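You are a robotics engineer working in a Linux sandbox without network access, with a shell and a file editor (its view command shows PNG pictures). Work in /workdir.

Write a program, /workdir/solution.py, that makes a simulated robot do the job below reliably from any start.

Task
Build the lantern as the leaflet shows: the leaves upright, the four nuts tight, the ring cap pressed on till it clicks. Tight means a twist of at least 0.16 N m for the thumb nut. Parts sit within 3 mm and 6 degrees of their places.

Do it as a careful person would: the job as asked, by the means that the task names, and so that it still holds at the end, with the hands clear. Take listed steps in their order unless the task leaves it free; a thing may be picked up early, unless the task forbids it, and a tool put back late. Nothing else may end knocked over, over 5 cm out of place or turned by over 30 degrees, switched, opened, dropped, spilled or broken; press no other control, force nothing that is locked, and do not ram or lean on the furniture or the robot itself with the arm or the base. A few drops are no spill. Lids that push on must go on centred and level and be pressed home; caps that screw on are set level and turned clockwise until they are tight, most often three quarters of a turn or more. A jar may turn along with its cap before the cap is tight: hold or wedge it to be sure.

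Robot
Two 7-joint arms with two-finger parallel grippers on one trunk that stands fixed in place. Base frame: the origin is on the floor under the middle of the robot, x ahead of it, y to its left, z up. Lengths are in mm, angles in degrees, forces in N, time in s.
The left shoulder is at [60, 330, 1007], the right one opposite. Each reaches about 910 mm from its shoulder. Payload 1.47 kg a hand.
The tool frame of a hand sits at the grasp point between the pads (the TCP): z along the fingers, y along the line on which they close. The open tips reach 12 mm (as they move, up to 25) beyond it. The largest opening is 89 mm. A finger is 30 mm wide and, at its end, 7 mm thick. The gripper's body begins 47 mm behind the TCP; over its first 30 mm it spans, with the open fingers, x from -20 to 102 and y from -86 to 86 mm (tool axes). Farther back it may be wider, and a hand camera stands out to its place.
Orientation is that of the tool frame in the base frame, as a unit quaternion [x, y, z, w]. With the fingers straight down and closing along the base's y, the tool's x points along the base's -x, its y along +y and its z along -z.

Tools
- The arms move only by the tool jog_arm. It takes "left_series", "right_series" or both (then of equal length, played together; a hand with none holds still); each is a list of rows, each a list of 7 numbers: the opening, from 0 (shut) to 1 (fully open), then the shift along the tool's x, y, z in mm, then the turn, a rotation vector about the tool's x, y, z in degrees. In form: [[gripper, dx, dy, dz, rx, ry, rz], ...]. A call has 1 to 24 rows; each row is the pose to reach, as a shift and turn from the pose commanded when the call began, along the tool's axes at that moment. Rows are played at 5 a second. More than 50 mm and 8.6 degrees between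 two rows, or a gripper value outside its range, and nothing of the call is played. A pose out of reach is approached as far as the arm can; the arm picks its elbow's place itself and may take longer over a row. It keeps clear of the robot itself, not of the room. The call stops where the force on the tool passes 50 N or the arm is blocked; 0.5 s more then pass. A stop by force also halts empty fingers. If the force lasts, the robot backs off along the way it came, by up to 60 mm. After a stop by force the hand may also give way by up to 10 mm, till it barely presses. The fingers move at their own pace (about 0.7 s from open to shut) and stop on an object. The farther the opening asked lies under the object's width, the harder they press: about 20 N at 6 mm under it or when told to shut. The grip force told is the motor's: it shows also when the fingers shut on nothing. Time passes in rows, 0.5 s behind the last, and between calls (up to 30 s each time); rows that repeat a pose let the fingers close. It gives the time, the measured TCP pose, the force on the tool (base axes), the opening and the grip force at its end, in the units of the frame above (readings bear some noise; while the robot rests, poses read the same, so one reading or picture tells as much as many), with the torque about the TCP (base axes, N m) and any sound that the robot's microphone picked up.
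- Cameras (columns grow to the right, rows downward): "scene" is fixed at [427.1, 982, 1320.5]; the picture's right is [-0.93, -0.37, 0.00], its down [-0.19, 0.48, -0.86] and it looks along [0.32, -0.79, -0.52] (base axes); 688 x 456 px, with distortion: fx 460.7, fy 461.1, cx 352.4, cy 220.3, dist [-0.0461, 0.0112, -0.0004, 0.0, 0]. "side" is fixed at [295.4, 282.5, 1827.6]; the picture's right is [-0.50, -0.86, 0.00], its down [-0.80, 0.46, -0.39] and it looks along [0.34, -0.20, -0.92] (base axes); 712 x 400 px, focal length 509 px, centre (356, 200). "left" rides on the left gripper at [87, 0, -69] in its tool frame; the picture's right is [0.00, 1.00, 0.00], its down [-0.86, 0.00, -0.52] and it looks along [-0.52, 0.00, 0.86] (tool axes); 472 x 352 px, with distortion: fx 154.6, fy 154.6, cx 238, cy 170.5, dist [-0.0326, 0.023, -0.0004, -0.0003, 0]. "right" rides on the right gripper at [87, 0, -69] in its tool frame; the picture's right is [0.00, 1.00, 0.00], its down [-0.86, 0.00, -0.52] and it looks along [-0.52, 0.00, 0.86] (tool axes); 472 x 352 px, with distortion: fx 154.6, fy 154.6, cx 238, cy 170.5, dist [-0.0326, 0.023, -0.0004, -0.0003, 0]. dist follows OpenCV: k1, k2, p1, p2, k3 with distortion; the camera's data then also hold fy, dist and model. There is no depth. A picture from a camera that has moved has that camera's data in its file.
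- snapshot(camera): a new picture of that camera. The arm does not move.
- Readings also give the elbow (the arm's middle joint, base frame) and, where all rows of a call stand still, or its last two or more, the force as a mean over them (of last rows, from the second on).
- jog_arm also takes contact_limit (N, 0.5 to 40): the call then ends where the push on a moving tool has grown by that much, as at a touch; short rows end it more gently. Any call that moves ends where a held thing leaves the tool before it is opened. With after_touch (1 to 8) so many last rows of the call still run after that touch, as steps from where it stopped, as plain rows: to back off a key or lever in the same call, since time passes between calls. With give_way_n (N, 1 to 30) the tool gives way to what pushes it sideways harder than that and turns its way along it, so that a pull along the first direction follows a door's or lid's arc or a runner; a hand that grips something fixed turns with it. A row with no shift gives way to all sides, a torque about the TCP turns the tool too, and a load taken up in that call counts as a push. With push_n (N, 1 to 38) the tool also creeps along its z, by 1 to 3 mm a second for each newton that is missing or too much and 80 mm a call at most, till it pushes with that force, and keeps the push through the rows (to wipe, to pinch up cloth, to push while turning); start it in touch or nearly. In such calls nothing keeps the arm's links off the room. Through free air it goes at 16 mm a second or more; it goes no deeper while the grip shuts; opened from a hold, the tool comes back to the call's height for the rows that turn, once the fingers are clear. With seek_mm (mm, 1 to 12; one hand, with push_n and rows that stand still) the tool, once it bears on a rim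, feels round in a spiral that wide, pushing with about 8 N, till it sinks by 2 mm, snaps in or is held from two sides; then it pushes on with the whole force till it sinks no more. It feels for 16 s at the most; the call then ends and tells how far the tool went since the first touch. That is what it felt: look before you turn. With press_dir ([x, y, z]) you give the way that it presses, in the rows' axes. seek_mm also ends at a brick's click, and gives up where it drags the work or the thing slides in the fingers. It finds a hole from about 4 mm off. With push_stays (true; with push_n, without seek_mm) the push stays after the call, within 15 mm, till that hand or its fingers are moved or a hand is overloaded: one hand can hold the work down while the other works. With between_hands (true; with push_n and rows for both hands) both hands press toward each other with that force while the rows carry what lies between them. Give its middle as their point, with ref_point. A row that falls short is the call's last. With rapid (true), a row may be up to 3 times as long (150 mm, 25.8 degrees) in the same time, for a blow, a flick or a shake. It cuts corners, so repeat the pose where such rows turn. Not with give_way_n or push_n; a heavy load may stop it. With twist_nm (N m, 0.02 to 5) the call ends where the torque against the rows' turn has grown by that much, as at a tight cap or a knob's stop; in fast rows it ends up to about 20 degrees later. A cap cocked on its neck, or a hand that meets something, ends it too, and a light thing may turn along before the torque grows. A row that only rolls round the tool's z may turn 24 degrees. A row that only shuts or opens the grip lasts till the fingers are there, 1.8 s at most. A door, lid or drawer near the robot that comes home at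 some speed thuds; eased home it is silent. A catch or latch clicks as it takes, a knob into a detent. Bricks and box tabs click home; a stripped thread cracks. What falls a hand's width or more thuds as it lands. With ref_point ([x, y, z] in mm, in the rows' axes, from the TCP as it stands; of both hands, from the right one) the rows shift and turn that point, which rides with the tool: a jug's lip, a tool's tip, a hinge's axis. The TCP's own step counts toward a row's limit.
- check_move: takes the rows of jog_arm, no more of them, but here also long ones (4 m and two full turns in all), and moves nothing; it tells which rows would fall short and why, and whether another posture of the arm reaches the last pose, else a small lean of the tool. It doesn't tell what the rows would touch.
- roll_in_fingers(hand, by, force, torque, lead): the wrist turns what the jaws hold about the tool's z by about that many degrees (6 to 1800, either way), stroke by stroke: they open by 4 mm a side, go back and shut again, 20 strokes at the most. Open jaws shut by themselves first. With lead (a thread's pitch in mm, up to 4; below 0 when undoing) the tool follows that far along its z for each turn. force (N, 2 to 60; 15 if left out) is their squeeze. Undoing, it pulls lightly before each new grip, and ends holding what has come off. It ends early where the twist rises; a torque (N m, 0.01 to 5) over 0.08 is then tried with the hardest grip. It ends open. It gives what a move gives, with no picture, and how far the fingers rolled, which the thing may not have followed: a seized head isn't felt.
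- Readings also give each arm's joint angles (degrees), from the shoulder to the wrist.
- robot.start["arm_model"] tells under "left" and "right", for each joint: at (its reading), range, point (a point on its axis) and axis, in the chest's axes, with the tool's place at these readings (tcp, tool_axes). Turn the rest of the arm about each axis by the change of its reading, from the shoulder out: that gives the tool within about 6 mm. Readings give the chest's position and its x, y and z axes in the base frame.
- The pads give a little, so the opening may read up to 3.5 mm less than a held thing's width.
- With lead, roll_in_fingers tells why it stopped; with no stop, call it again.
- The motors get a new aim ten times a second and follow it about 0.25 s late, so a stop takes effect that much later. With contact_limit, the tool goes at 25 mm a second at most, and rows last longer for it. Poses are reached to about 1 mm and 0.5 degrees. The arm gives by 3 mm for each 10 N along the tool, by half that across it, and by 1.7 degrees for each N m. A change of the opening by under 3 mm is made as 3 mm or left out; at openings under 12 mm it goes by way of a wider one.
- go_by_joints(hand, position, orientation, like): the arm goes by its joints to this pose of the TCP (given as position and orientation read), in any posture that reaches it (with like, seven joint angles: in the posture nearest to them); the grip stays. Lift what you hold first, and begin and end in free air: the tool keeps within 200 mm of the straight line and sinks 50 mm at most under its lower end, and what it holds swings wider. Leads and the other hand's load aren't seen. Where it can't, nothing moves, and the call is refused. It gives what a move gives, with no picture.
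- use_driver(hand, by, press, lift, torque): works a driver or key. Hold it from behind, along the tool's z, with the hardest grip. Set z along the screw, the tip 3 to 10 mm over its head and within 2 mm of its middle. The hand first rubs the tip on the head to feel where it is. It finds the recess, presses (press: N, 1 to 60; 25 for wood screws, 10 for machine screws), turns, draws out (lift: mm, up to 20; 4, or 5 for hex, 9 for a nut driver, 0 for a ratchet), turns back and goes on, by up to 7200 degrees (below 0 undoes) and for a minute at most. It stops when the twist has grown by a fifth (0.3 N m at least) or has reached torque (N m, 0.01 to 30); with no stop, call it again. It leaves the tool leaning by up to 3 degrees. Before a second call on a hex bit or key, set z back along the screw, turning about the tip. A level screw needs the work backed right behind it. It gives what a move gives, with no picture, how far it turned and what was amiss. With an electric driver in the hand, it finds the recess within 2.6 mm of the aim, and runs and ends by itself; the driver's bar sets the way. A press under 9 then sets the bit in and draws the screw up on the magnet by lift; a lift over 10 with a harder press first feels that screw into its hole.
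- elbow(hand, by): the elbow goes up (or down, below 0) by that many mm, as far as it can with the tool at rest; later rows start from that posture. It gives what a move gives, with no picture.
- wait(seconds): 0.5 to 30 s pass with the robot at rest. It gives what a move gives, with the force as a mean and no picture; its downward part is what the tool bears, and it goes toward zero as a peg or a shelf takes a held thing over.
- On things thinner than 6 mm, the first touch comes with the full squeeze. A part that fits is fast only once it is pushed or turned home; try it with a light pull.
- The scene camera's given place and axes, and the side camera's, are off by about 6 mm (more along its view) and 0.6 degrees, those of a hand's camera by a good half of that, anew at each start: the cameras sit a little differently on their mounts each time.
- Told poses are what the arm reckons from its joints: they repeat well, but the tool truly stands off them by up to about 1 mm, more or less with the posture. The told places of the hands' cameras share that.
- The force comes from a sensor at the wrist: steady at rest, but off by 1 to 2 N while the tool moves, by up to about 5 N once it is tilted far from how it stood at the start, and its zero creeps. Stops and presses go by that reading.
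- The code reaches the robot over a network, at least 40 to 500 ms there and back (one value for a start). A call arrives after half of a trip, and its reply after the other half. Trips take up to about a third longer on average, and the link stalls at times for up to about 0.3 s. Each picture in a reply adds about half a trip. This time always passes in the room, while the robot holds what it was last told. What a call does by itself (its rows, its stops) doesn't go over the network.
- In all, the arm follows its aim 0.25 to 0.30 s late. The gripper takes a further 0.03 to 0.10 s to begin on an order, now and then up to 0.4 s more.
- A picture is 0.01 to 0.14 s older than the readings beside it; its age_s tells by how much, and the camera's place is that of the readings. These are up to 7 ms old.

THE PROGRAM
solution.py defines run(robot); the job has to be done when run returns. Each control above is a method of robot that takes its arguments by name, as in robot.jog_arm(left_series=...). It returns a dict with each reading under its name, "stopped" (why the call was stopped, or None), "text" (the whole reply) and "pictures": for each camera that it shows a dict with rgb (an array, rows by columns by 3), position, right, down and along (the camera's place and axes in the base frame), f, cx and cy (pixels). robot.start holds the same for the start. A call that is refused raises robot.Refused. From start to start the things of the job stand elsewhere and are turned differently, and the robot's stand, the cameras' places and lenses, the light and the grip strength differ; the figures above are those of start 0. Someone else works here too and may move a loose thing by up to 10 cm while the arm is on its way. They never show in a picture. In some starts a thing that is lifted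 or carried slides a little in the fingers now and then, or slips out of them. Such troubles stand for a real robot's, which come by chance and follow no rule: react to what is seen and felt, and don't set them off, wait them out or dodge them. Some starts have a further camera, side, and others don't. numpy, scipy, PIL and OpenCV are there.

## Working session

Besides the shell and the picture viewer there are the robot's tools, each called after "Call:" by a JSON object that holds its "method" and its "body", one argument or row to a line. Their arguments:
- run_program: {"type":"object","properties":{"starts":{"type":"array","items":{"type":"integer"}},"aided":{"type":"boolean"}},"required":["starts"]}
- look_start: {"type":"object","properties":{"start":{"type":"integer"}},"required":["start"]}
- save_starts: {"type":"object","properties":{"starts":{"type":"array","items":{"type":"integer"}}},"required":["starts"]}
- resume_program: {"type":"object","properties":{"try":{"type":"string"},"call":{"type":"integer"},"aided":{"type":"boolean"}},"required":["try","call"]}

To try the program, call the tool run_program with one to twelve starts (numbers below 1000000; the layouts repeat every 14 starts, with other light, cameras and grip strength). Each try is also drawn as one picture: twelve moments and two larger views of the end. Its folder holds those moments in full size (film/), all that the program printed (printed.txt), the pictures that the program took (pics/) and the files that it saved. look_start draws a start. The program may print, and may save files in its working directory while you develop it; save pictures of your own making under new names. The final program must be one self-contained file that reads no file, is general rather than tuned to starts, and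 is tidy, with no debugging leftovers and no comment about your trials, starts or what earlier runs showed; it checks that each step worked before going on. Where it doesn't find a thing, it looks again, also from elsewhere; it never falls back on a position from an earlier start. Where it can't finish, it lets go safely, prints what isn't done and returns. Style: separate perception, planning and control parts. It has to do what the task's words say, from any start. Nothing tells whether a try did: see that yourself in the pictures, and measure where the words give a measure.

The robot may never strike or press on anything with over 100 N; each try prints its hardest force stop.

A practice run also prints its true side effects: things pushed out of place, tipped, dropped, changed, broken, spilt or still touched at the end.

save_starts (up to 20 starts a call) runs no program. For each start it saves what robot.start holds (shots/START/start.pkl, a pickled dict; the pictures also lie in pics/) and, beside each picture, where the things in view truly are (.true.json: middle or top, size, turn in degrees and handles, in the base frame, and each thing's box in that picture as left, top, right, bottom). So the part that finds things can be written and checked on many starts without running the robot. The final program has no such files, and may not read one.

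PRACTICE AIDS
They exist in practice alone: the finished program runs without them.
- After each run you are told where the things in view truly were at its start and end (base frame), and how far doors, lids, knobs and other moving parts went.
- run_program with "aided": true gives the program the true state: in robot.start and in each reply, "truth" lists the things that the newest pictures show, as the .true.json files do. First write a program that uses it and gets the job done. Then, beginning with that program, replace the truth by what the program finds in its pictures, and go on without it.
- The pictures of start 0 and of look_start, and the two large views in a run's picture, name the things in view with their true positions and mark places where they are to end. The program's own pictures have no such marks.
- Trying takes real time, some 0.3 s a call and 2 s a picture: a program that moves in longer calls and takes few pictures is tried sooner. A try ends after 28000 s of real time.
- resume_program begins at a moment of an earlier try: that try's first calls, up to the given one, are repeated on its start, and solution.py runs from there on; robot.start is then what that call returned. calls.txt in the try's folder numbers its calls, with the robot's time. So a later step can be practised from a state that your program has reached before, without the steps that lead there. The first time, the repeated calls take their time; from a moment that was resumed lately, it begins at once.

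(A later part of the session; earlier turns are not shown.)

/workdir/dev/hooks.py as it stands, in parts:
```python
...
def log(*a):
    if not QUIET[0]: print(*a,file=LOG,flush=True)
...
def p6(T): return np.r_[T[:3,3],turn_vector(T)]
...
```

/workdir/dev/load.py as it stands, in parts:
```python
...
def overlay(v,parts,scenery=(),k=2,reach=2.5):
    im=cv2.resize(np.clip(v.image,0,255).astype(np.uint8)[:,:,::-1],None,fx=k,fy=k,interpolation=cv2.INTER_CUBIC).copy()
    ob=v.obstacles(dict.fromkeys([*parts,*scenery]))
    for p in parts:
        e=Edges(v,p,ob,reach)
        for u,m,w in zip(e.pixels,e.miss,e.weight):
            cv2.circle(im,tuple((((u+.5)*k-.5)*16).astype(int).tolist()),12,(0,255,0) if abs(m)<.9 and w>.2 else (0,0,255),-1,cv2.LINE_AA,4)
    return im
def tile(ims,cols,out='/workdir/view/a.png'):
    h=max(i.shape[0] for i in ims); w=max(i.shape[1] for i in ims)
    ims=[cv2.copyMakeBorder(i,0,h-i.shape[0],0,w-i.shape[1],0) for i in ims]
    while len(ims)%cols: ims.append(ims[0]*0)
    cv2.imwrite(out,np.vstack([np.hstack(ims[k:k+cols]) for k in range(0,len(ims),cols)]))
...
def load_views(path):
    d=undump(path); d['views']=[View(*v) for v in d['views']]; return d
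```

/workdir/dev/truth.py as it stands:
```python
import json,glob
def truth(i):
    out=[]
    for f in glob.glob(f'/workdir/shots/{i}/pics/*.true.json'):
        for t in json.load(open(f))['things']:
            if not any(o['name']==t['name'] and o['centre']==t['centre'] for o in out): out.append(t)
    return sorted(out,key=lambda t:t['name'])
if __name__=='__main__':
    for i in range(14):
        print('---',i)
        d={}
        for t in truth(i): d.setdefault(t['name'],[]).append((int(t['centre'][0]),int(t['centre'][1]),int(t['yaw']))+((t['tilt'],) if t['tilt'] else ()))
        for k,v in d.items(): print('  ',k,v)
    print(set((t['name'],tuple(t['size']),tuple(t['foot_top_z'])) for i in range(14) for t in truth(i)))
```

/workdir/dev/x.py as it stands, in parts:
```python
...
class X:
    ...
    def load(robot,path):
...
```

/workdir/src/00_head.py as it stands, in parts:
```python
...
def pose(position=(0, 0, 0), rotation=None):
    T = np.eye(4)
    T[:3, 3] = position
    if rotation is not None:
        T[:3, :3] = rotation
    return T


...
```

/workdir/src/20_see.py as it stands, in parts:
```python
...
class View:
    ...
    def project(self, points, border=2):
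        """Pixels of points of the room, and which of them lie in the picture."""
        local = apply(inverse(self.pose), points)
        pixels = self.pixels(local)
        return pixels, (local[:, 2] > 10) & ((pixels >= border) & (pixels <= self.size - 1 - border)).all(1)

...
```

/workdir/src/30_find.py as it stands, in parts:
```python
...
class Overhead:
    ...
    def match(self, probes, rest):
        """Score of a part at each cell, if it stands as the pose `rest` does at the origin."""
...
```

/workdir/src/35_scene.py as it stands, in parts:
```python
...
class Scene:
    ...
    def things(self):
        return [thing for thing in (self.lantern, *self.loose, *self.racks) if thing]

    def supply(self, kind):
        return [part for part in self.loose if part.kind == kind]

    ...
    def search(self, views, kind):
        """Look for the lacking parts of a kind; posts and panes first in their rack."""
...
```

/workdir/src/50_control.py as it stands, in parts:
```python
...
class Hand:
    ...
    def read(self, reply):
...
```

Call:
{"method": "run_program", "body": {
  "starts": [2,4,5,6,15,22],
  "aided": true
}}

```text
start 2: the program ran to its end; ended at 2894 s after 924 calls; force stops 1, the hardest at 50 N; side effects: none; picture: runs/015_start2/film.png
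truly, at the start (base frame, mm): lantern base middle [795.0, -19.0, 822.0], turned 47.0 degrees; candle dish middle [634.0, 96.0, 750.0], turned -124.0 degrees; lantern candle middle [579.0, 283.0, 778.0], turned -100.0 degrees; corner post middle [577.0, -408.0, 808.0], turned 115.0 degrees; leaf pane middle [689.0, 365.0, 805.0], turned 12.0 degrees; corner post middle [605.0, -468.0, 808.0], turned 115.0 degrees; leaf pane middle [699.0, 318.0, 805.0], turned 12.0 degrees; corner post middle [643.0, -377.0, 808.0], turned 115.0 degrees; leaf pane middle [710.0, 271.0, 805.0], turned 12.0 degrees; corner post middle [672.0, -436.0, 808.0], turned 115.0 degrees; leaf pane middle [720.0, 224.0, 805.0], turned 12.0 degrees; lantern roof middle [590.0, -207.0, 774.0], turned -91.0 degrees; ring cap middle [569.0, 373.0, 767.0], turned 173.0 degrees; thumb nut middle [517.0, -33.0, 748.0], turned 109.0 degrees; thumb nut middle [655.0, 22.0, 748.0], turned 151.0 degrees; thumb nut middle [532.0, 75.0, 748.0], turned 102.0 degrees
truly, at the end (base frame, mm): lantern base middle [584.0, 57.0, 822.0], turned 30.0 degrees; candle dish middle [585.0, 56.0, 767.0], turned -169.0 degrees; lantern candle middle [585.0, 56.0, 799.0], turned -25.0 degrees; corner post middle [563.0, -23.0, 819.0], turned 30.0 degrees; leaf pane middle [635.0, 85.0, 821.0], turned -60.0 degrees; corner post middle [606.0, 136.0, 819.0], turned -149.0 degrees; leaf pane middle [534.0, 27.0, 821.0], turned -60.0 degrees; corner post middle [505.0, 78.0, 819.0], turned -61.0 degrees; leaf pane middle [556.0, 107.0, 821.0], turned 30.0 degrees; corner post middle [664.0, 36.0, 819.0], turned 121.0 degrees; leaf pane middle [613.0, 6.0, 821.0], turned 30.0 degrees; lantern roof middle [585.0,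 57.0, 916.0], turned -60.0 degrees; ring cap middle [585.0, 57.0, 969.0], turned 122.0 degrees; thumb nut middle [563.0, -22.0, 899.0], turned 75.0 degrees; thumb nut middle [505.0, 78.0, 899.0], turned -78.0 degrees; thumb nut middle [606.0, 136.0, 899.0], turned -82.0 degrees
The lantern is built.

start 4: the program ran to its end; ended at 2575 s after 854 calls; force stops 0; side effects: none; picture: runs/015_start4/film.png
truly, at the start (base frame, mm): lantern base middle [787.0, 30.0, 822.0], turned -33.0 degrees; candle dish middle [511.0, 160.0, 750.0], turned 10.0 degrees; lantern candle middle [708.0, 453.0, 778.0], turned 122.0 degrees; corner post middle [617.0, -406.0, 808.0], turned 99.0 degrees; leaf pane middle [671.0, 346.0, 805.0], turned -11.0 degrees; corner post middle [627.0, -471.0, 808.0], turned 99.0 degrees; leaf pane middle [662.0, 299.0, 805.0], turned -11.0 degrees; corner post middle [690.0, -395.0, 808.0], turned 99.0 degrees; leaf pane middle [653.0, 252.0, 805.0], turned -11.0 degrees; corner post middle [700.0, -460.0, 808.0], turned 99.0 degrees; leaf pane middle [643.0, 205.0, 805.0], turned -11.0 degrees; lantern roof middle [596.0, -224.0, 774.0], turned -89.0 degrees; ring cap middle [564.0, 520.0, 767.0], turned 99.0 degrees; thumb nut middle [610.0, 27.0, 748.0], turned 142.0 degrees; thumb nut middle [537.0, 41.0, 748.0], turned -133.0 degrees; thumb nut middle [759.0, -134.0, 748.0], turned 56.0 degrees
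truly, at the end (base frame, mm): lantern base middle [573.0, 33.0, 822.0], turned -41.0 degrees; candle dish middle [572.0, 34.0, 767.0], turned -17.0 degrees; lantern candle middle [573.0, 34.0, 799.0], turned 66.0 degrees; corner post middle [578.0, -49.0, 819.0], turned 50.0 degrees; leaf pane middle [616.0, -5.0, 821.0], turned 49.0 degrees; corner post middle [491.0, 28.0, 819.0], turned -41.0 degrees; leaf pane middle [535.0, -10.0, 821.0], turned -42.0 degrees; corner post middle [567.0, 115.0, 819.0], turned -132.0 degrees; leaf pane middle [611.0, 77.0, 821.0], turned -41.0 degrees; corner post middle [654.0, 38.0, 819.0], turned 139.0 degrees; leaf pane middle [529.0, 71.0, 821.0], turned 49.0 degrees; lantern roof middle [573.0, 33.0, 916.0], turned -41.0 degrees; ring cap middle [573.0, 33.0, 969.0], turned 47.0 degrees; thumb nut middle [567.0, 115.0, 899.0], turned -3.0 degrees; thumb nut middle [491.0, 28.0, 899.0], turned 145.0 degrees; thumb nut middle [655.0, 39.0, 899.0], turned 2.0 degrees
The lantern is built.

start 5: the program ran to its end; ended at 2160 s after 703 calls; force stops 0; side effects: none; picture: runs/015_start5/film.png
truly, at the start (base frame, mm): lantern base middle [708.0, 77.0, 822.0], turned 16.0 degrees; candle dish middle [881.0, 159.0, 750.0], turned -74.0 degrees; lantern candle middle [531.0, 595.0, 778.0], turned 158.0 degrees; corner post middle [682.0, -272.0, 808.0], turned 54.0 degrees; leaf pane middle [601.0, 439.0, 805.0], turned -6.0 degrees; corner post middle [643.0, -325.0, 808.0], turned 54.0 degrees; leaf pane middle [596.0, 391.0, 805.0], turned -6.0 degrees; corner post middle [741.0, -316.0, 808.0], turned 54.0 degrees; leaf pane middle [591.0, 344.0, 805.0], turned -6.0 degrees; corner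 post middle [702.0, -369.0, 808.0], turned 54.0 degrees; leaf pane middle [586.0, 296.0, 805.0], turned -6.0 degrees; lantern roof middle [624.0, -132.0, 774.0], turned -95.0 degrees; ring cap middle [614.0, 544.0, 767.0], turned -163.0 degrees; thumb nut middle [721.0, 362.0, 748.0], turned -53.0 degrees; thumb nut middle [533.0, 112.0, 748.0], turned 93.0 degrees; thumb nut middle [527.0, 9.0, 748.0], turned -23.0 degrees
truly, at the end (base frame, mm): lantern base middle [598.0, 103.0, 822.0], turned 22.0 degrees; candle dish middle [598.0, 103.0, 767.0], turned -142.0 degrees; lantern candle middle [597.0, 103.0, 799.0], turned 61.0 degrees; corner post middle [522.0, 135.0, 819.0], turned -68.0 degrees; leaf pane middle [576.0, 156.0, 821.0], turned 22.0 degrees; corner post middle [630.0, 179.0, 819.0], turned -158.0 degrees; leaf pane middle [620.0, 49.0, 821.0], turned 22.0 degrees; corner post middle [673.0, 71.0, 819.0], turned 112.0 degrees; leaf pane middle [544.0, 82.0, 821.0], turned -68.0 degrees; corner post middle [566.0, 28.0, 819.0], turned 22.0 degrees; leaf pane middle [651.0, 124.0, 821.0], turned -68.0 degrees; lantern roof middle [598.0, 103.0, 916.0], turned -68.0 degrees; ring cap middle [598.0, 103.0, 969.0], turned 112.0 degrees; thumb nut middle [630.0, 179.0, 899.0], turned -87.0 degrees; thumb nut middle [522.0, 135.0, 899.0], turned 74.0 degrees; thumb nut middle [566.0, 28.0, 899.0], turned -23.0 degrees
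The lantern is built.

start 6: the program ran to its end; ended at 2158 s after 729 calls; force stops 0; side effects: none; picture: runs/015_start6/film.png
truly, at the start (base frame, mm): lantern base middle [725.0, 140.0, 822.0], turned -74.0 degrees; candle dish middle [638.0, 295.0, 750.0], turned 79.0 degrees; lantern candle middle [564.0, 483.0, 778.0], turned -20.0 degrees; corner post middle [607.0, -240.0, 808.0], turned 96.0 degrees; leaf pane middle [679.0, 523.0, 805.0], turned 31.0 degrees; corner post middle [614.0, -305.0, 808.0], turned 96.0 degrees; leaf pane middle [703.0, 482.0, 805.0], turned 31.0 degrees; corner post middle [680.0, -232.0, 808.0], turned 96.0 degrees; leaf pane middle [728.0, 441.0, 805.0], turned 31.0 degrees; corner post middle [687.0, -297.0, 808.0], turned 96.0 degrees; leaf pane middle [753.0, 400.0, 805.0], turned 31.0 degrees; lantern roof middle [676.0, -98.0, 774.0], turned 82.0 degrees; ring cap middle [565.0, 629.0, 767.0], turned -81.0 degrees; thumb nut middle [508.0, 528.0, 748.0], turned -2.0 degrees; thumb nut middle [537.0, 227.0, 748.0], turned -57.0 degrees; thumb nut middle [570.0, 158.0, 748.0], turned 118.0 degrees
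truly, at the end (base frame, mm): lantern base middle [596.0, 191.0, 822.0], turned -72.0 degrees; candle dish middle [596.0, 190.0, 767.0], turned 97.0 degrees; lantern candle middle [595.0, 190.0, 799.0], turned -76.0 degrees; corner post middle [632.0, 264.0, 819.0], turned -161.0 degrees; leaf pane middle [541.0, 172.0, 821.0], turned -71.0 degrees; corner post middle [559.0, 117.0, 819.0], turned 18.0 degrees; leaf pane middle [651.0, 209.0, 821.0], turned -72.0 degrees; corner post middle [522.0, 228.0, 819.0], turned -73.0 degrees; leaf pane middle [578.0, 246.0, 821.0], turned 19.0 degrees; corner post middle [669.0, 154.0, 819.0], turned 109.0 degrees; leaf pane middle [615.0, 136.0, 821.0], turned 19.0 degrees; lantern roof middle [596.0, 191.0, 916.0], turned 108.0 degrees; ring cap middle [596.0, 191.0, 969.0], turned -161.0 degrees; thumb nut middle [632.0, 264.0, 899.0], turned -53.0 degrees; thumb nut middle [522.0, 228.0, 899.0], turned -73.0 degrees; thumb nut middle [559.0, 118.0, 899.0], turned -171.0 degrees
The lantern is built.

start 15: the program ran to its end; ended at 2277 s after 743 calls; force stops 0; side effects: none; picture: runs/015_start15/film.png
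truly, at the start (base frame, mm): lantern base middle [716.0, 207.0, 822.0], turned -170.0 degrees; candle dish middle [616.0, 603.0, 750.0], turned -146.0 degrees; lantern candle middle [510.0, 205.0, 778.0], turned -144.0 degrees; corner post middle [686.0, -229.0, 808.0], turned 103.0 degrees; leaf pane middle [736.0, 563.0, 805.0], turned 3.0 degrees; corner post middle [701.0, -293.0, 808.0], turned 103.0 degrees; leaf pane middle [738.0, 515.0, 805.0], turned 3.0 degrees; corner post middle [758.0, -212.0, 808.0], turned 103.0 degrees; leaf pane middle [740.0, 467.0, 805.0], turned 3.0 degrees; corner post middle [773.0, -277.0, 808.0], turned 103.0 degrees; leaf pane middle [742.0, 419.0, 805.0], turned 3.0 degrees; lantern roof middle [741.0, -65.0, 774.0], turned -96.0 degrees; ring cap middle [551.0, 500.0, 767.0], turned 60.0 degrees; thumb nut middle [588.0, 291.0, 748.0], turned -49.0 degrees; thumb nut middle [599.0, 139.0, 748.0], turned -95.0 degrees; thumb nut middle [553.0, 118.0, 748.0], turned 99.0 degrees
truly, at the end (base frame, mm): lantern base middle [587.0, 153.0, 822.0], turned 171.0 degrees; candle dish middle [587.0, 152.0, 767.0], turned 176.0 degrees; lantern candle middle [587.0, 152.0, 799.0], turned -137.0 degrees; corner post middle [520.0, 104.0, 819.0], turned -9.0 degrees; leaf pane middle [578.0, 95.0, 821.0], turned -9.0 degrees; corner post middle [539.0, 219.0, 819.0], turned -99.0 degrees; leaf pane middle [596.0, 209.0, 821.0], turned -9.0 degrees; corner post middle [635.0, 86.0, 819.0], turned 80.0 degrees; leaf pane middle [645.0, 143.0, 821.0], turned -99.0 degrees; corner post middle [653.0, 201.0, 819.0], turned 172.0 degrees; leaf pane middle [530.0, 161.0, 821.0], turned -99.0 degrees; lantern roof middle [587.0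, 153.0, 916.0], turned -99.0 degrees; ring cap middle [587.0, 153.0, 969.0], turned 81.0 degrees; thumb nut middle [653.0, 201.0, 899.0], turned -158.0 degrees; thumb nut middle [520.0, 104.0, 899.0], turned 48.0 degrees; thumb nut middle [635.0, 86.0, 899.0], turned 62.0 degrees
The lantern is built.

start 22: the program ran to its end; ended at 2502 s after 862 calls; force stops 0; side effects: none; picture: runs/015_start22/film.png
truly, at the start (base frame, mm): lantern base middle [877.0, 54.0, 822.0], turned -40.0 degrees; candle dish middle [592.0, 205.0, 750.0], turned -100.0 degrees; lantern candle middle [613.0, 282.0, 778.0], turned 0.0 degrees; corner post middle [596.0, -376.0, 808.0], turned 80.0 degrees; leaf pane middle [735.0, 362.0, 805.0], turned 7.0 degrees; corner post middle [585.0, -441.0, 808.0], turned 80.0 degrees; leaf pane middle [741.0, 314.0, 805.0], turned 7.0 degrees; corner post middle [669.0, -389.0, 808.0], turned 80.0 degrees; leaf pane middle [747.0, 267.0, 805.0], turned 7.0 degrees; corner post middle [657.0, -454.0, 808.0], turned 80.0 degrees; leaf pane middle [753.0, 219.0, 805.0], turned 7.0 degrees; lantern roof middle [675.0, -211.0, 774.0], turned -179.0 degrees; ring cap middle [623.0, 441.0, 767.0], turned 90.0 degrees; thumb nut middle [685.0, -38.0, 748.0], turned 13.0 degrees; thumb nut middle [624.0, 126.0, 748.0], turned -47.0 degrees; thumb nut middle [715.0, 25.0, 748.0], turned 49.0 degrees
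truly, at the end (base frame, mm): lantern base middle [612.0, 88.0, 822.0], turned -46.0 degrees; candle dish middle [612.0, 88.0, 767.0], turned -71.0 degrees; lantern candle middle [612.0, 88.0, 799.0], turned 89.0 degrees; corner post middle [610.0, 6.0, 819.0], turned 44.0 degrees; leaf pane middle [571.0, 129.0, 821.0], turned 44.0 degrees; corner post middle [613.0, 170.0, 819.0], turned -136.0 degrees; leaf pane middle [570.0, 47.0, 821.0], turned -46.0 degrees; corner post middle [530.0, 89.0, 819.0], turned -46.0 degrees; leaf pane middle [653.0, 128.0, 822.0], turned -46.0 degrees; corner post middle [694.0, 87.0, 819.0], turned 135.0 degrees; leaf pane middle [652.0, 46.0, 821.0], turned 44.0 degrees; lantern roof middle [612.0, 89.0, 916.0], turned -136.0 degrees; ring cap middle [612.0, 89.0, 969.0], turned 40.0 degrees; thumb nut middle [610.0, 6.0, 899.0], turned 147.0 degrees; thumb nut middle [613.0, 170.0, 899.0], turned -78.0 degrees; thumb nut middle [530.0, 90.0, 899.0], turned 36.0 degrees
The lantern is built.
```

```bash
cd /workdir; cat > dev/sum.py <<'EOF'
"""One line per run: the steps, with what was unusual."""
import re,sys,glob
num=lambda s:[float(x) for x in re.findall(r'-?\d+\.?\d*(?:e-?\d+)?',s)]
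runs=[r.split('/')[-1] for a in sys.argv[1:] for r in sorted(glob.glob(f'/workdir/runs/{a}*' if '_' not in a else f'/workdir/runs/{a}'))]
for run in runs:
    cur='# '+run; v=''
    for l in open(f'/workdir/runs/{run}/log.txt'):
        l=l.rstrip(); w=l.split()
        if not w: continue
        if l.startswith('=='): tag=w[1]
        elif w[0]=='PICK':
            m=re.search(r'\] (\w)\w+ cost (\d+).*tilt (\d+)',l); cur+=' |%s%s%s'%(w[1][:3],m[1].upper(),m[3] if m[3]!='0' else '')
        elif re.match(r'  v\d+ ',l): v=w[0]
        elif w[0]=='gauge':
            p=num(l[l.index('part'):l.index('base')]); s=num(l[l.index('sup'):])
            if w[1]!='0' and (abs(p[2])>3 or abs(p[4])>1.2) or abs(p[0])>3 or s[0]<0.42 or s[1]<0.52: cur+=' %s:g%s(%.0f,%.0f,%.0f°|%.0f,%.0f)'%(v,w[1],p[0],p[2],p[4],s[0]*100,s[1]*100)
        elif w[0]=='lower': cur+=' %d'%round(float(w[2]))+('s' if (lambda p:(p[0]**2+p[1]**2)**.5>0.45*max(p[2],0)+0.6)(num(l[l.index('push'):])) else '')
        elif w[0]=='on_seat' and float(w[-1])<0.35: cur+=' %s:seen%s'%(v,w[-1])
        elif w[0]=='set' : cur+='v'
        elif w[0]=='tight': cur+=' T%s'%w[3]+('' if w[1]=='0.25' else '!'+w[1])
        elif w[0]=='press' and 'heard' in l: cur+=' snap'+w[1]
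        elif w[0]=='TROUBLE': cur+=' !!(%s %s %s)'%(tag,v,l[8:90])
        elif w[0] in('LOST','NO','move','off','pull','Traceback'): cur+=' !'+re.sub(r'\s+',' ',l.strip())[:70]
        elif w[0]=='STOCK' and '{}' not in l: cur+=' STOCK'+l[l.index('{'):]
        elif w[0]=='TOW': cur+=' |TOW'+w[-3][0].upper()+w[-1]
        elif w[0]=='confirm' and float(w[-1])<0.5: cur+=' ?%s%s'%(w[1],w[-1])
        elif w[0]=='leads' and min(num(l) or [1])<0.5: cur+=' '+l.strip()
        elif 'heard' in l: cur+=' ['+l[l.index('heard'):][:30]+']'
    print(cur)
EOF
python3 dev/sum.py 015
```

```text
# 015_start15 |nutL 0v |nutR !off r t 132.1 [ 539.8 104.7 1051.7] d [ 1.07 -0.35 1.7 ] F [-0.2 0.3 - !off r t 151.6 [554.4 119.4 795.4] d [1.05 0.59 1.96] F [-0.4 0.6 -0.5] 2v |canL 2v |TOWL0 !off l t 238.1 [670.8 139.2 897.9] d [ 0.21 -0.42 -2.78] F [ 0.6 1.6 -8 |disL 2 0 |canL 0 |posR6 3s 2 0 |posR30 0 v020:seen0.24 |posR24 0 |posR42 0 |panL6 0 |panL12 !off r t 877.9 [ 421.2 -430.1 1052.2] d [ 1.2 -0.1 2.2] F [-0.3 0.2 0.  0 |panL12 0 |panL6 0 |rooR18 0 !off r t 1147.5 [ 421.2 -430.5 1048.4] d [ 1.2 -0.5 -1.6] F [-0.4 0.3 0 |nutL 5 6 5 4s 1 T2.0 |nutL 5 5 5 3s 0s -1 T-2.1 |nutL 4 6 4s 4 0 T0.4 |nutL 4 5 5 2s 0 T-2.1 |capL !LOST l t 2152.8 [551.4 499.5 888.6] d [-0.39 -0.28 0.14] F [-0.8 -0.7  !!(c17 v050 Trouble('the cap has left the fingers')) |capL v053:g0(-1,-0,-0°|35,66) -4s -5 snap-0.2 !off r t 2276.0 [ 422. -430.4 1050.1] d [ 2. -0.4 0.1] F [-0.6 -0.4 0.4
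# 015_start2 |disL 0v |nutL 0v |nutR ?nut0.02 !!(c01 v004 Trouble("the nut isn't where it was")) ?nut0.00 |nutL 0v |nutR 0v |TOWR18 !off r t 387.0 [713.4 -23.1 899.7] d [ 0.82 -0.77 -4.41] F [ 2.3 0.1 -7 |disL 1 0 |canL !off r t 551.2 [ 421.6 -430.1 1051.5] d [ 1.6 -0.1 1.5] F [ 0.1 0. -0.5 0 |posR 0 |posR 28s 0 |posR18 0 |posR18 !off l t 912.4 [ 418.6 428.5 1049.5] d [-1.4 -1.5 -0.5] F [0.3 0. 0. ]  1s 2 0 |panL 0 |panL 0 |panL 0 |panL6 0 |rooR 0 |nutR 5 5 6 6 4 4 6 6 5 5 6 4 4 6 6 6 5 5 4 4 5s 4 5 5 6 0s 0 T-2.2 |nutL 1 0 T-1.2 |nutL 3 !!(c16 v052 Trouble("the nut isn't fast in its place")) !off r t 2198.5 [ 720.1 -180.1 1012.5] d [ 0.1 -0.1 2.5] F [-1. 0.2 0.6 ?nut0.49 |nutL v055:g1(6,-5,1°|98,65) 4 4 4 3s 3 T-1.7 !off l t 2489.8 [ 417.9 430.1 1050.2] d [-2.1 0.1 0.2] F [-0.2 -0.1 -0. |nutR30 0v |nutL !off l t 2592.4 [667.8 37.6 969.8] d [1.67 0.96 1.36] F [-0.2 -0.1 -0.9 5 7 !off l t 2623.6 [667.8 37.1 934.9] d [ 2.12 0.72 -0.7 ] F [ 0.2 -0.1 -0 6 5s 1s 1 T-1.3 |capL -6 snap-0.3 !off r t 2892.7 [ 418.2 -428.9 1050.3] d [-1.8 1.1 0.3] F [-1. 0.1 0. ]
# 015_start22 |disL 0v |nutL12 0v |nutR 0v |nutL 0v |TOWL30 !off l t 282.2 [792.4 49.3 901.8] d [ 1.16 0.82 -3.08] F [ 1.6 0.2 -7.2 ?pane0.45 |TOWL0 !off l t 365.6 [604.3 142.3 897.7] d [-0.2 -0.3 -2.98] F [-0.4 -1.1 -7. |disL 1 0 |canL 0 |posR6 0 |posR 0 |posR30 2 0 |posR24 0 v029:seen0.22 |panL6 0 |panL6 ?pane0.48 4s 0 |panL6 0 |panL12 79s 35s 0s 0 |rooR12 18 19 19 16 0s 0 |nutL 3s 4 6 5 0s 0 T0.6 |nutL 4s 4 5 5 4 0 T2.0 |nutR 5 5 5 5 4 4 5 5 5 5 5 4 3 T3.4 |nutR30 1v |nutL 5s 4 !off l t 2227.0 [697.6 85.9 933.3] d [ 2.01 0.44 -0.1 ] F [-0.8 0.5 -0. 6 !off l t 2231.7 [697.1 87.7 934.4] d [ 2.16 1.11 -0.6 ] F [-0.6 0.6 -0. 6s 5s 5 4s 1s T1.1 |capL -6 snap-0.9
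# 015_start4 |disL 0v |nutL 0v |nutL ?nut0.01 !!(c01 v004 Trouble("the nut isn't where it was")) ?nut0.00 |nutL 0v |TOWL18 !off l t 291.5 [705.5 16.8 900.9] d [ 0.93 0.57 -3.21] F [ 2.1 -0.4 -7. |disL 0 |canL 0 |posR 9s 1 |posR !LOST r t 625.8 [ 620.2 -246.6 1053.4] d [-0.19 0.12 -0.53] F [0.6 0. 0 !!(c06 v020 Trouble('the post has left the fingers')) !off l t 665.2 [698.6 297.9 971.6] d [-1.4 -2.1 1.6] F [-0.1 -0.3 0.6]  !off l t 672.3 [678. 78.7 971. ] d [-2. -1.3 1. ] F [-0.1 -0.3 0.4] M [ |posR 0 |posR12 v026:g1(-2,5,0°|61,79) 68s 30 5s 5 !off r t 950.1 [566. 112. 876.] d [-1.63 1.1 -0.6 ] F [-2. 1.1 0.1] M [ 6s 5s !off r t 960.5 [565.6 111.9 874.8] d [-0.75 0.63 -1.9 ] F [-0.4 2.5 -0. 5 6s 5 3 1 v027:seen0.30 |posR18 0 |panL 0 |panL 0 |panL 0 |panL 0 |rooR 17 0 0 |nutL 4 6 6 5 1 T0.4 |nutL 4s 1 !off r t 1804.3 [ 418.2 -429.7 1048. ] d [-1.8 0.3 -2. ] F [0. 0.1 0.6] T0.7 |nutR 1 T-1.8 |nutR12 0v |nutL 2 0 T0.8 |capL -5s -6 snap0.1
# 015_start5 |nutR 0v |nutL 0v |TOWL0 !off l t 169.7 [636.2 115.6 898. ] d [-0.66 -0.55 -2.68] F [ 1.1 -0.8 - |disL36 0v |disL 0 |canL v012:g0(-0,-0,0°|40,81) 0 |posR 71s 39s 0 |posR24 1s 1s 1 |posR12 67s 17s 0 v023:seen0.29 |posR30 87s 23s 1 |panL 0 |panL 0 |panL 0 |panL !off r t 1005.9 [ 421. -430.9 1048.1] d [ 1. -0.9 -1.9] F [-0.4 0. 0. ] 4s 0 |rooR12 0 |nutL 1 T0.7 |nutR 2 1 T-1.7 |nutL 0s 0 T-1.9 |nutR48 0v |nutL !off l t 1866.5 [ 526.6 -74.3 1047.4] d [ 1.39 0.43 -2.6 ] F [-0.3 -2.1 !off l t 1885.2 [527.7 -74.2 790.9] d [ 0.82 1.75 -2.54] F [-0.3 -2. 0. !off l t 1889.5 [673. 71.3 966.9] d [ 0.85 1.3 -1.54] F [-0.4 -2.1 0.3] 2 T1.0 |capL v052:g0(-0,0,-0°|39,74) -1 snap-0.1
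# 015_start6 |disL 0v |nutL 0v |nutL -1v |TOWL0 !off l t 197.3 [653.2 179. 897.8] d [-0.39 -0.08 -2.88] F [ 0.8 -0.5 -6 |disL 0 |canL 0 |posR12 0 |posL36 -1 !off l t 551.6 [ 419.1 430. 1051.8] d [-0.9 0. 1.8] F [-0.4 -0.1 0.1] M |posR42 5s 6 2 0s 0 v023:seen0.28 !off r t 629.7 [ 418. -429.4 1050.9] d [-2. 0.6 0.9] F [ 0.4 -0.1 -0.7] |posR36 5s 0 |panL -1 |panL 0 |panL6 1 |panL12 0 |rooL18 !off r t 997.7 [ 419.2 -429. 1052.1] d [-0.8 1. 2.1] F [ 0.4 -0.1 -0.2] 0 |nutL 0 T-2.2 |nutL 1 T2.6 |nutL 1 T1.3 |nutL 1s 1 !off r t 1781.9 [ 417.8 -430.6 1049.7] d [-2.2 -0.6 -0.3] F [ 1.2 0.1 - T-1.6 |capL !!(c17 v053 Trouble("the cap doesn't go into its place")) 0v |capL -3 -6 snap0.2
```

```bash
cd /workdir; awk '/== c16/,/== c18/' runs/015_start2/log.txt | grep -v "confirm [rpc]" | sed 's/  */ /g' | cut -c1-330 | head -40; echo; awk '/== c06/,/== c08/' runs/015_start4/log.txt | sed 's/  */ /g' | grep -v "confirm [rcn]\|confirm pane" | cut -c1-300 | head -24
```

```text
== c16 fit_one ('nut',) t 2082.3
PICK nut [524.33 179.7 ] left cost 19 head 120 -> -28 tilt 0 to [507.26 73.97 892. ]
 v051 pre_nut nut est-true [ 0.3 0.7 -0.5] yaw None tilt 0 foot 740.0
 confirm nut [ 523.95 179.68 740. 0. -0. -120. ] moved [-0.38 -0.02 -0. ] sup 0.72
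 shut l t 2106.4 [524.1 180.1 768.5] d [0.15 0.42 0.06] F [ 0.1 -0.4 -0.2] M [0.06 0.03 0.01] w 23.9
 watcher 270 200 facing -28
 v052 gauge_nut nut est-true [ 1.7 -0.5 -0.5] yaw None tilt 0 foot 922.0 base est-true [2.1 1. ] yaw 0.7 tilt 0 foot 740.0
 gauge 1 part [ 2.65 -0.55 -2.13 -0.02 -0.37 -0. ] base [ 0.34 -0.03 -0. -0. 0. -0.25] sup [0.97 0.65] [0.76 0.83 0.06 0.1 ]
 stopped l t 2138.7 [510. 72.8 931.5] d [ 0.12 0.18 -0.05] F [-0.1 -0.3 -0.2] M [ 0.03 -0.01 0. ] w 23.9 stopped in row 10 (left hand): the force on the tool changed by as much as was asked; the commanded pose now lies on the row's line, as far along as the tool got
 lower h 3.3 push [-0.9 0.6 4.5] offset [0. 0. 0.]
 roll l t 2162.0 [511.1 72. 937.9] d [0. 0. 0.] F [-0.3 0.5 0.8] M [0.08 0.01 0. ] w 0.0 stops so far: 1, the hardest at 50 N stopped: the force on the tool passed its limit at 50 N (the readings are from after the stop); the commanded pose is now the measured one fingers rolled: 190.0 strokes: 2
 roll l t 2164.4 [510.9 71.6 937.9] d [0. 0. 0.] F [ 0. -0.6 -0.4] M [0.07 0.01 0. ] w 0.0 stops so far: 1, the hardest at 50 N fingers rolled: 0.0 strokes: 0 stopped: the jaws are shut, and hold nothing
 roll l t 2166.8 [510.9 71.6 937.9] d [0. 0. 0.] F [-0.1 -0.6 -0.2] M [0.07 0. 0. ] w 0.0 stops so far: 1, the hardest at 50 N fingers rolled: 0.0 strokes: 0 stopped: the jaws are shut, and hold nothing
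 roll l t 2169.3 [510.9 71.6 937.9] d [0. 0. 0.] F [ 0. -0.5 -0.1] M [0.04 0.01 0. ] w 0.0 stops so far: 1, the hardest at 50 N fingers rolled: 0.0 strokes: 0 stopped: the jaws are shut, and hold nothing
 roll l t 2171.7 [510.9 71.6 937.9] d [0. 0. 0.] F [ 0. -0.5 -0.2] M [0.05 0.02 0. ] w 0.0 stops so far: 1, the hardest at 50 N fingers rolled: 0.0 strokes: 0 stopped: the jaws are shut, and hold nothing
TROUBLE Trouble("the nut isn't fast in its place")
== c17 fit_one ('nut',) t 2178.3
 off r t 2198.5 [ 720.1 -180.1 1012.5] d [ 0.1 -0.1 2.5] F [-1. 0.2 0.6] M [-0.04 -0.11 -0.05] w 88.7 stops so far: 1, the hardest at 50 N
 confirm nut [507.26 73.34 900.85 0.57 0.04 91.51] moved [-0.66 -1.28 -0. ] sup 0.49
 confirm nut [ 839.94 -184.15 740. 0. 0. 0. ] moved [-0.22 0.51 -0. ] sup 0.90
 confirm base [586.37 54.97 740. -0. -0. 31.44] moved [-1. -0.22 -0. ] sup 0.69
STOCK base [586.33 54.85 740. -0. -0. 31.42] {} t 2234.9
 v053 base [1.3 0.8] yaw 0.4 | cap [0.9 1.1 0.5] yaw 2.7 | nut [ 1.1 -0.8 3.4] | nut [ 274.1 -159.3 -151.5]
PICK nut [507.09 73.2 ] left cost 16 head -28 -> -29 tilt 0 to [506.6 74.11 892. ]
 v054 pre_nut nut est-true [ 1.1 -0.8 3.4] yaw None tilt 0 foot 898.0
 confirm nut [510.05 73.94 900.84 0.57 0.04 91.51] moved [ 2.96 0.73 -0.02] sup 0.68
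 shut l t 2251.7 [509.9 72.3 929.8] d [-0.34 -1.47 0.52] F [-1.3 -2.4 -0.1] M [-0.04 0.02 0. ] w 23.9 stops so far: 1, the hardest at 50 N
 watcher 270 200 facing -29
 v055 gauge_nut nut est-true [ 5.1 -1.4 3.4] yaw None tilt 1 foot 918.0 base est-true [ 2.3 -1.2] yaw 1.4 tilt 0 foot 740.0
 gauge 1 part [ 6.26 -0.55 -4.96 -0.02 1.21 -0.01] base [ 1.44 1.69 -0. -0. 0. -0.82] sup [0.98 0.65] [0.46 0.79 0.04 0.1 ]
 stopped l t 2278.1 [511.9 73.9 935.1] d [ 0.1 -0.31 -0.06] F [-0.3 -0.6 0.1] M [ 0.08 -0.04 0. ] w 23.9 stops so far: 1, the hardest at 50 N stopped in row 10 (left hand): the force on the tool changed by as much as was asked; the commanded pose now lies on the row's line, as far along as the tool got
 lower h 4.1 push [-1.3 0.7 4.2] offset [0. 0. 0.]
 stopped l t 2283.6 [513. 74.1 935. ] d [-0.1 -0.11 0.02] F [-0.1 -0.3 -0.2] M [ 0.05 -0.01 0. ] w 23.9 stops so far: 1, the hardest at 50 N stopped in row 5 (left hand): the force on the tool changed by as much as was asked; the commanded pose now lies on the row's line, as far along as the tool got
 lower h 4.0 push [-0.9 0.7 3.8] offset [1.3 0. 0. ]
 stopped l t 2288.8 [512.7 75.2 935.2] d [ 0.25 -0.14 0.08] F [-0.2 -0.3 0.1] M [ 0.09 0.03 -0.01] w 23.9 stops so far: 1, the hardest at 50 N stopped in row 6 (left hand): the force on the tool changed by as much as was asked; the commanded pose now lies on the row's line, as far along as the tool got
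 lower h 4.2 push [-0.9 0.4 4.1] offset [0.65 1.13 0. ]
 stopped l t 2294.3 [510.3 75. 934. ] d [-0.85 -0.34 0. ] F [-0.4 -0.6 -0.2] M [0.09 0.03 0. ] w 23.9 stops so far: 1, the hardest at 50 N stopped in row 7 (left hand): the force on the tool changed by as much as was asked; the commanded pose now lies on the row's line, as far along as the tool got
 lower h 3.0 push [-3.3 0.6 4.1] offset [-0.65 1.13 0. ]
 stopped l t 2299.8 [510.1 75.3 933.8] d [-0.39 -0.16 -0.08] F [-0.5 -0.2 -0.3] M [0.06 0.02 0. ] w 23.9 stops so far: 1, the hardest at 50 N stopped in row 7 (left hand): the force on the tool changed by as much as was asked; the commanded pose now lies on the row's line, as far along as the tool got
 lower h 2.8 push [-1.5 0.8 3.9] offset [-1.31 1.25 0. ]

== c06 fit_one ('post',) t 596.9
PICK post [ 690.19 -394.63] right cost 8 head -82 -> 138 tilt 0 to [491.22 29.34 757. ]
 v020 pre_post post est-true [-0. 0.3 0.4] yaw -0.5 tilt 0 foot 746.0
 confirm post [ 689.58 -394.72 746. -0.03 0.05 98.38] moved [-0.61 -0.1 -0. ] sup 0.80
 shut r t 619.9 [ 689.5 -394.3 860. ] d [-0.1 0.31 0.09] F [ 0.5 -0.1 0.6] M [-0.03 0.08 -0.01] w 24.0
LOST r t 625.8 [ 620.2 -246.6 1053.4] d [-0.19 0.12 -0.53] F [0.6 0. 0.4] M [-0.01 0.09 -0.02] w 0.0 heard: thud stopped in row 17 (right hand): the held thing left the tool; the commanded pose is now the measured one
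TROUBLE Trouble('the post has left the fingers')
== c07 fit_one ('post',) t 627.1
 off l t 665.2 [698.6 297.9 971.6] d [-1.4 -2.1 1.6] F [-0.1 -0.3 0.6] M [0.04 0.02 0.04] w 88.8
 off l t 672.3 [678. 78.7 971. ] d [-2. -1.3 1. ] F [-0.1 -0.3 0.4] M [0.04 0.01 0. ] w 88.8
 confirm post [ 699.84 -459.66 746. -0.13 -0.01 97.61] moved [ 0.45 0.11 -0. ] sup 0.93
 confirm post [ 626.62 -470.97 746. -0. 0.1 98.36] moved [ 0.04 0. -0. ] sup 0.82
 confirm base [572.85 33.17 740. -0. -0. 47.71] moved [-0.31 0.18 -0. ] sup 0.78
 confirm post [ 699.85 -459.67 746. -0.06 0.01 97.91] moved [ 0.04 0.11 -0. ] sup 0.91
 confirm post [ 626.57 -471.14 746. -0.06 0.25 98.59] moved [ 0.06 -0.15 -0. ] sup 0.85
 confirm base [572.95 33.14 740. -0. -0. 47.65] moved [-0.03 -0.04 -0. ] sup 0.78
 confirm post [ 699.74 -459.95 746. -0.11 0.11 97.9 ] moved [ 0.03 -0.23 0. ] sup 0.91
 confirm post [ 626.38 -471.41 746. -0.1 0.28 98.1 ] moved [-0.03 -0.17 0. ] sup 0.88
 confirm base [572.97 33.1 740. -0. -0. 47.66] moved [-0.01 -0.04 -0. ] sup 0.79
STOCK base [573. 33.09 740. -0. -0. 47.65] {} t 774.3
 v021 base [-1. 0.1] yaw -0.4 | roof [-0.6 -0.3 0. ] yaw -0.1 | post [-0.3 0.2 0.4] yaw -1.2 | post [-0.5 -0.1 0.4] yaw -0.7 | pane [0.1 0.6 0.4] yaw -0.2 | pane [-0.1 1. 0.4] yaw -0.2 | pane [-0.4 0.9 0.4] yaw -0.1 | pane [-0.7 0.6 0.4] yaw -0.2 | cap [-0. 0.4 0.5] yaw -1.5 | nut [ -7.7 -68.3 -0.5]
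 leads [1. 1. 1.4]
PICK post [ 626.44 -471.25] right cost 7 head -172 -> 48 tilt 0 to [491.06 29.3 757. ]
 v022 pre_post post est-true [-0.5 -0.1 0.4] yaw -0.6 tilt 0 foot 746.0
```

```bash
cd /workdir; grep -A5 "PICK post" runs/015_start4/log.txt | sed 's/  */ /g' | grep -v "watcher\|gauge" | cut -c1-170 | tail -16; python3 - <<'EOF'
exec(open('/workdir/dev/load.py').read())
d=load_views('/workdir/runs/015_start4/v021_stock.pkl'); print([(p.kind,p6(p.pose)) for p in d['scene'].supply('post')])
vs=d['views']; p=d['scene'].supply('post')[-1]
ims=[]
for v in vs:
    u,ok=v.project(np.array([p.pose[:3,3]+[0,0,60]]))
    if ok[0] and np.linalg.norm(v.pose[:3,3]-p.pose[:3,3])<400: ims.append(overlay(v,[p],d['scene'].things(),1))
tile(ims[:4],2)
EOF
```

```text
TROUBLE Trouble('the post has left the fingers')
--
PICK post [ 626.44 -471.25] right cost 7 head -172 -> 48 tilt 0 to [491.06 29.3 757. ]
 v022 pre_post post est-true [-0.5 -0.1 0.4] yaw -0.6 tilt 0 foot 746.0
 confirm post [ 625.35 -470.65 745.99 0.05 0.19 97.63] moved [-1.08 0.6 -0. ] sup 0.80
 shut r t 822.2 [ 625.5 -470.4 860. ] d [-0.15 0.06 0.09] F [ 0.4 -0.1 0.7] M [0. 0.08 0.02] w 24.0
--
PICK post [ 631.14 -272.58] right cost 9 head -19 -> 47 tilt 12 to [570.33 115.02 757. ]
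 v025 pre_post post est-true [-1.1 0.5 -4.6] yaw 0.3 tilt 0 foot 750.0
 confirm post [ 629.12 -271.71 746. -0.09 -0.93 156.77] moved [-2.02 0.87 0. ] sup 0.55
 shut r t 901.2 [ 627.2 -272.4 862.3] d [-0.03 -0.03 -0.18] F [-0.2 -0.3 1.5] M [0.03 0.08 0. ] w 24.3
--
PICK post [ 699.58 -459.79] right cost 13 head 8 -> 48 tilt 18 to [654.43 36.63 757. ]
 v028 pre_post post est-true [-0.4 0.3 0.4] yaw -0.0 tilt 0 foot 746.0
 confirm post [ 699.93 -459.11 746. -0.06 -0.26 98.45] moved [ 0.35 0.68 -0. ] sup 0.98
 shut r t 1020.5 [ 697.3 -459.7 863.4] d [0.28 0.07 0.08] F [-0.2 -0.5 1.4] M [0.06 0.03 0.02] w 24.0
[('post', array([ 699.7 , -459.88,  746.  ,   -0.09,    0.06,   97.8 ])), ('post', array([ 626.38, -471.31,  746.  ,   -0.08,    0.26,   98.25])), ('post', array([ 631.17, -272.53,  746.  ,    0.65,   -0.74,   71.35]))]
```

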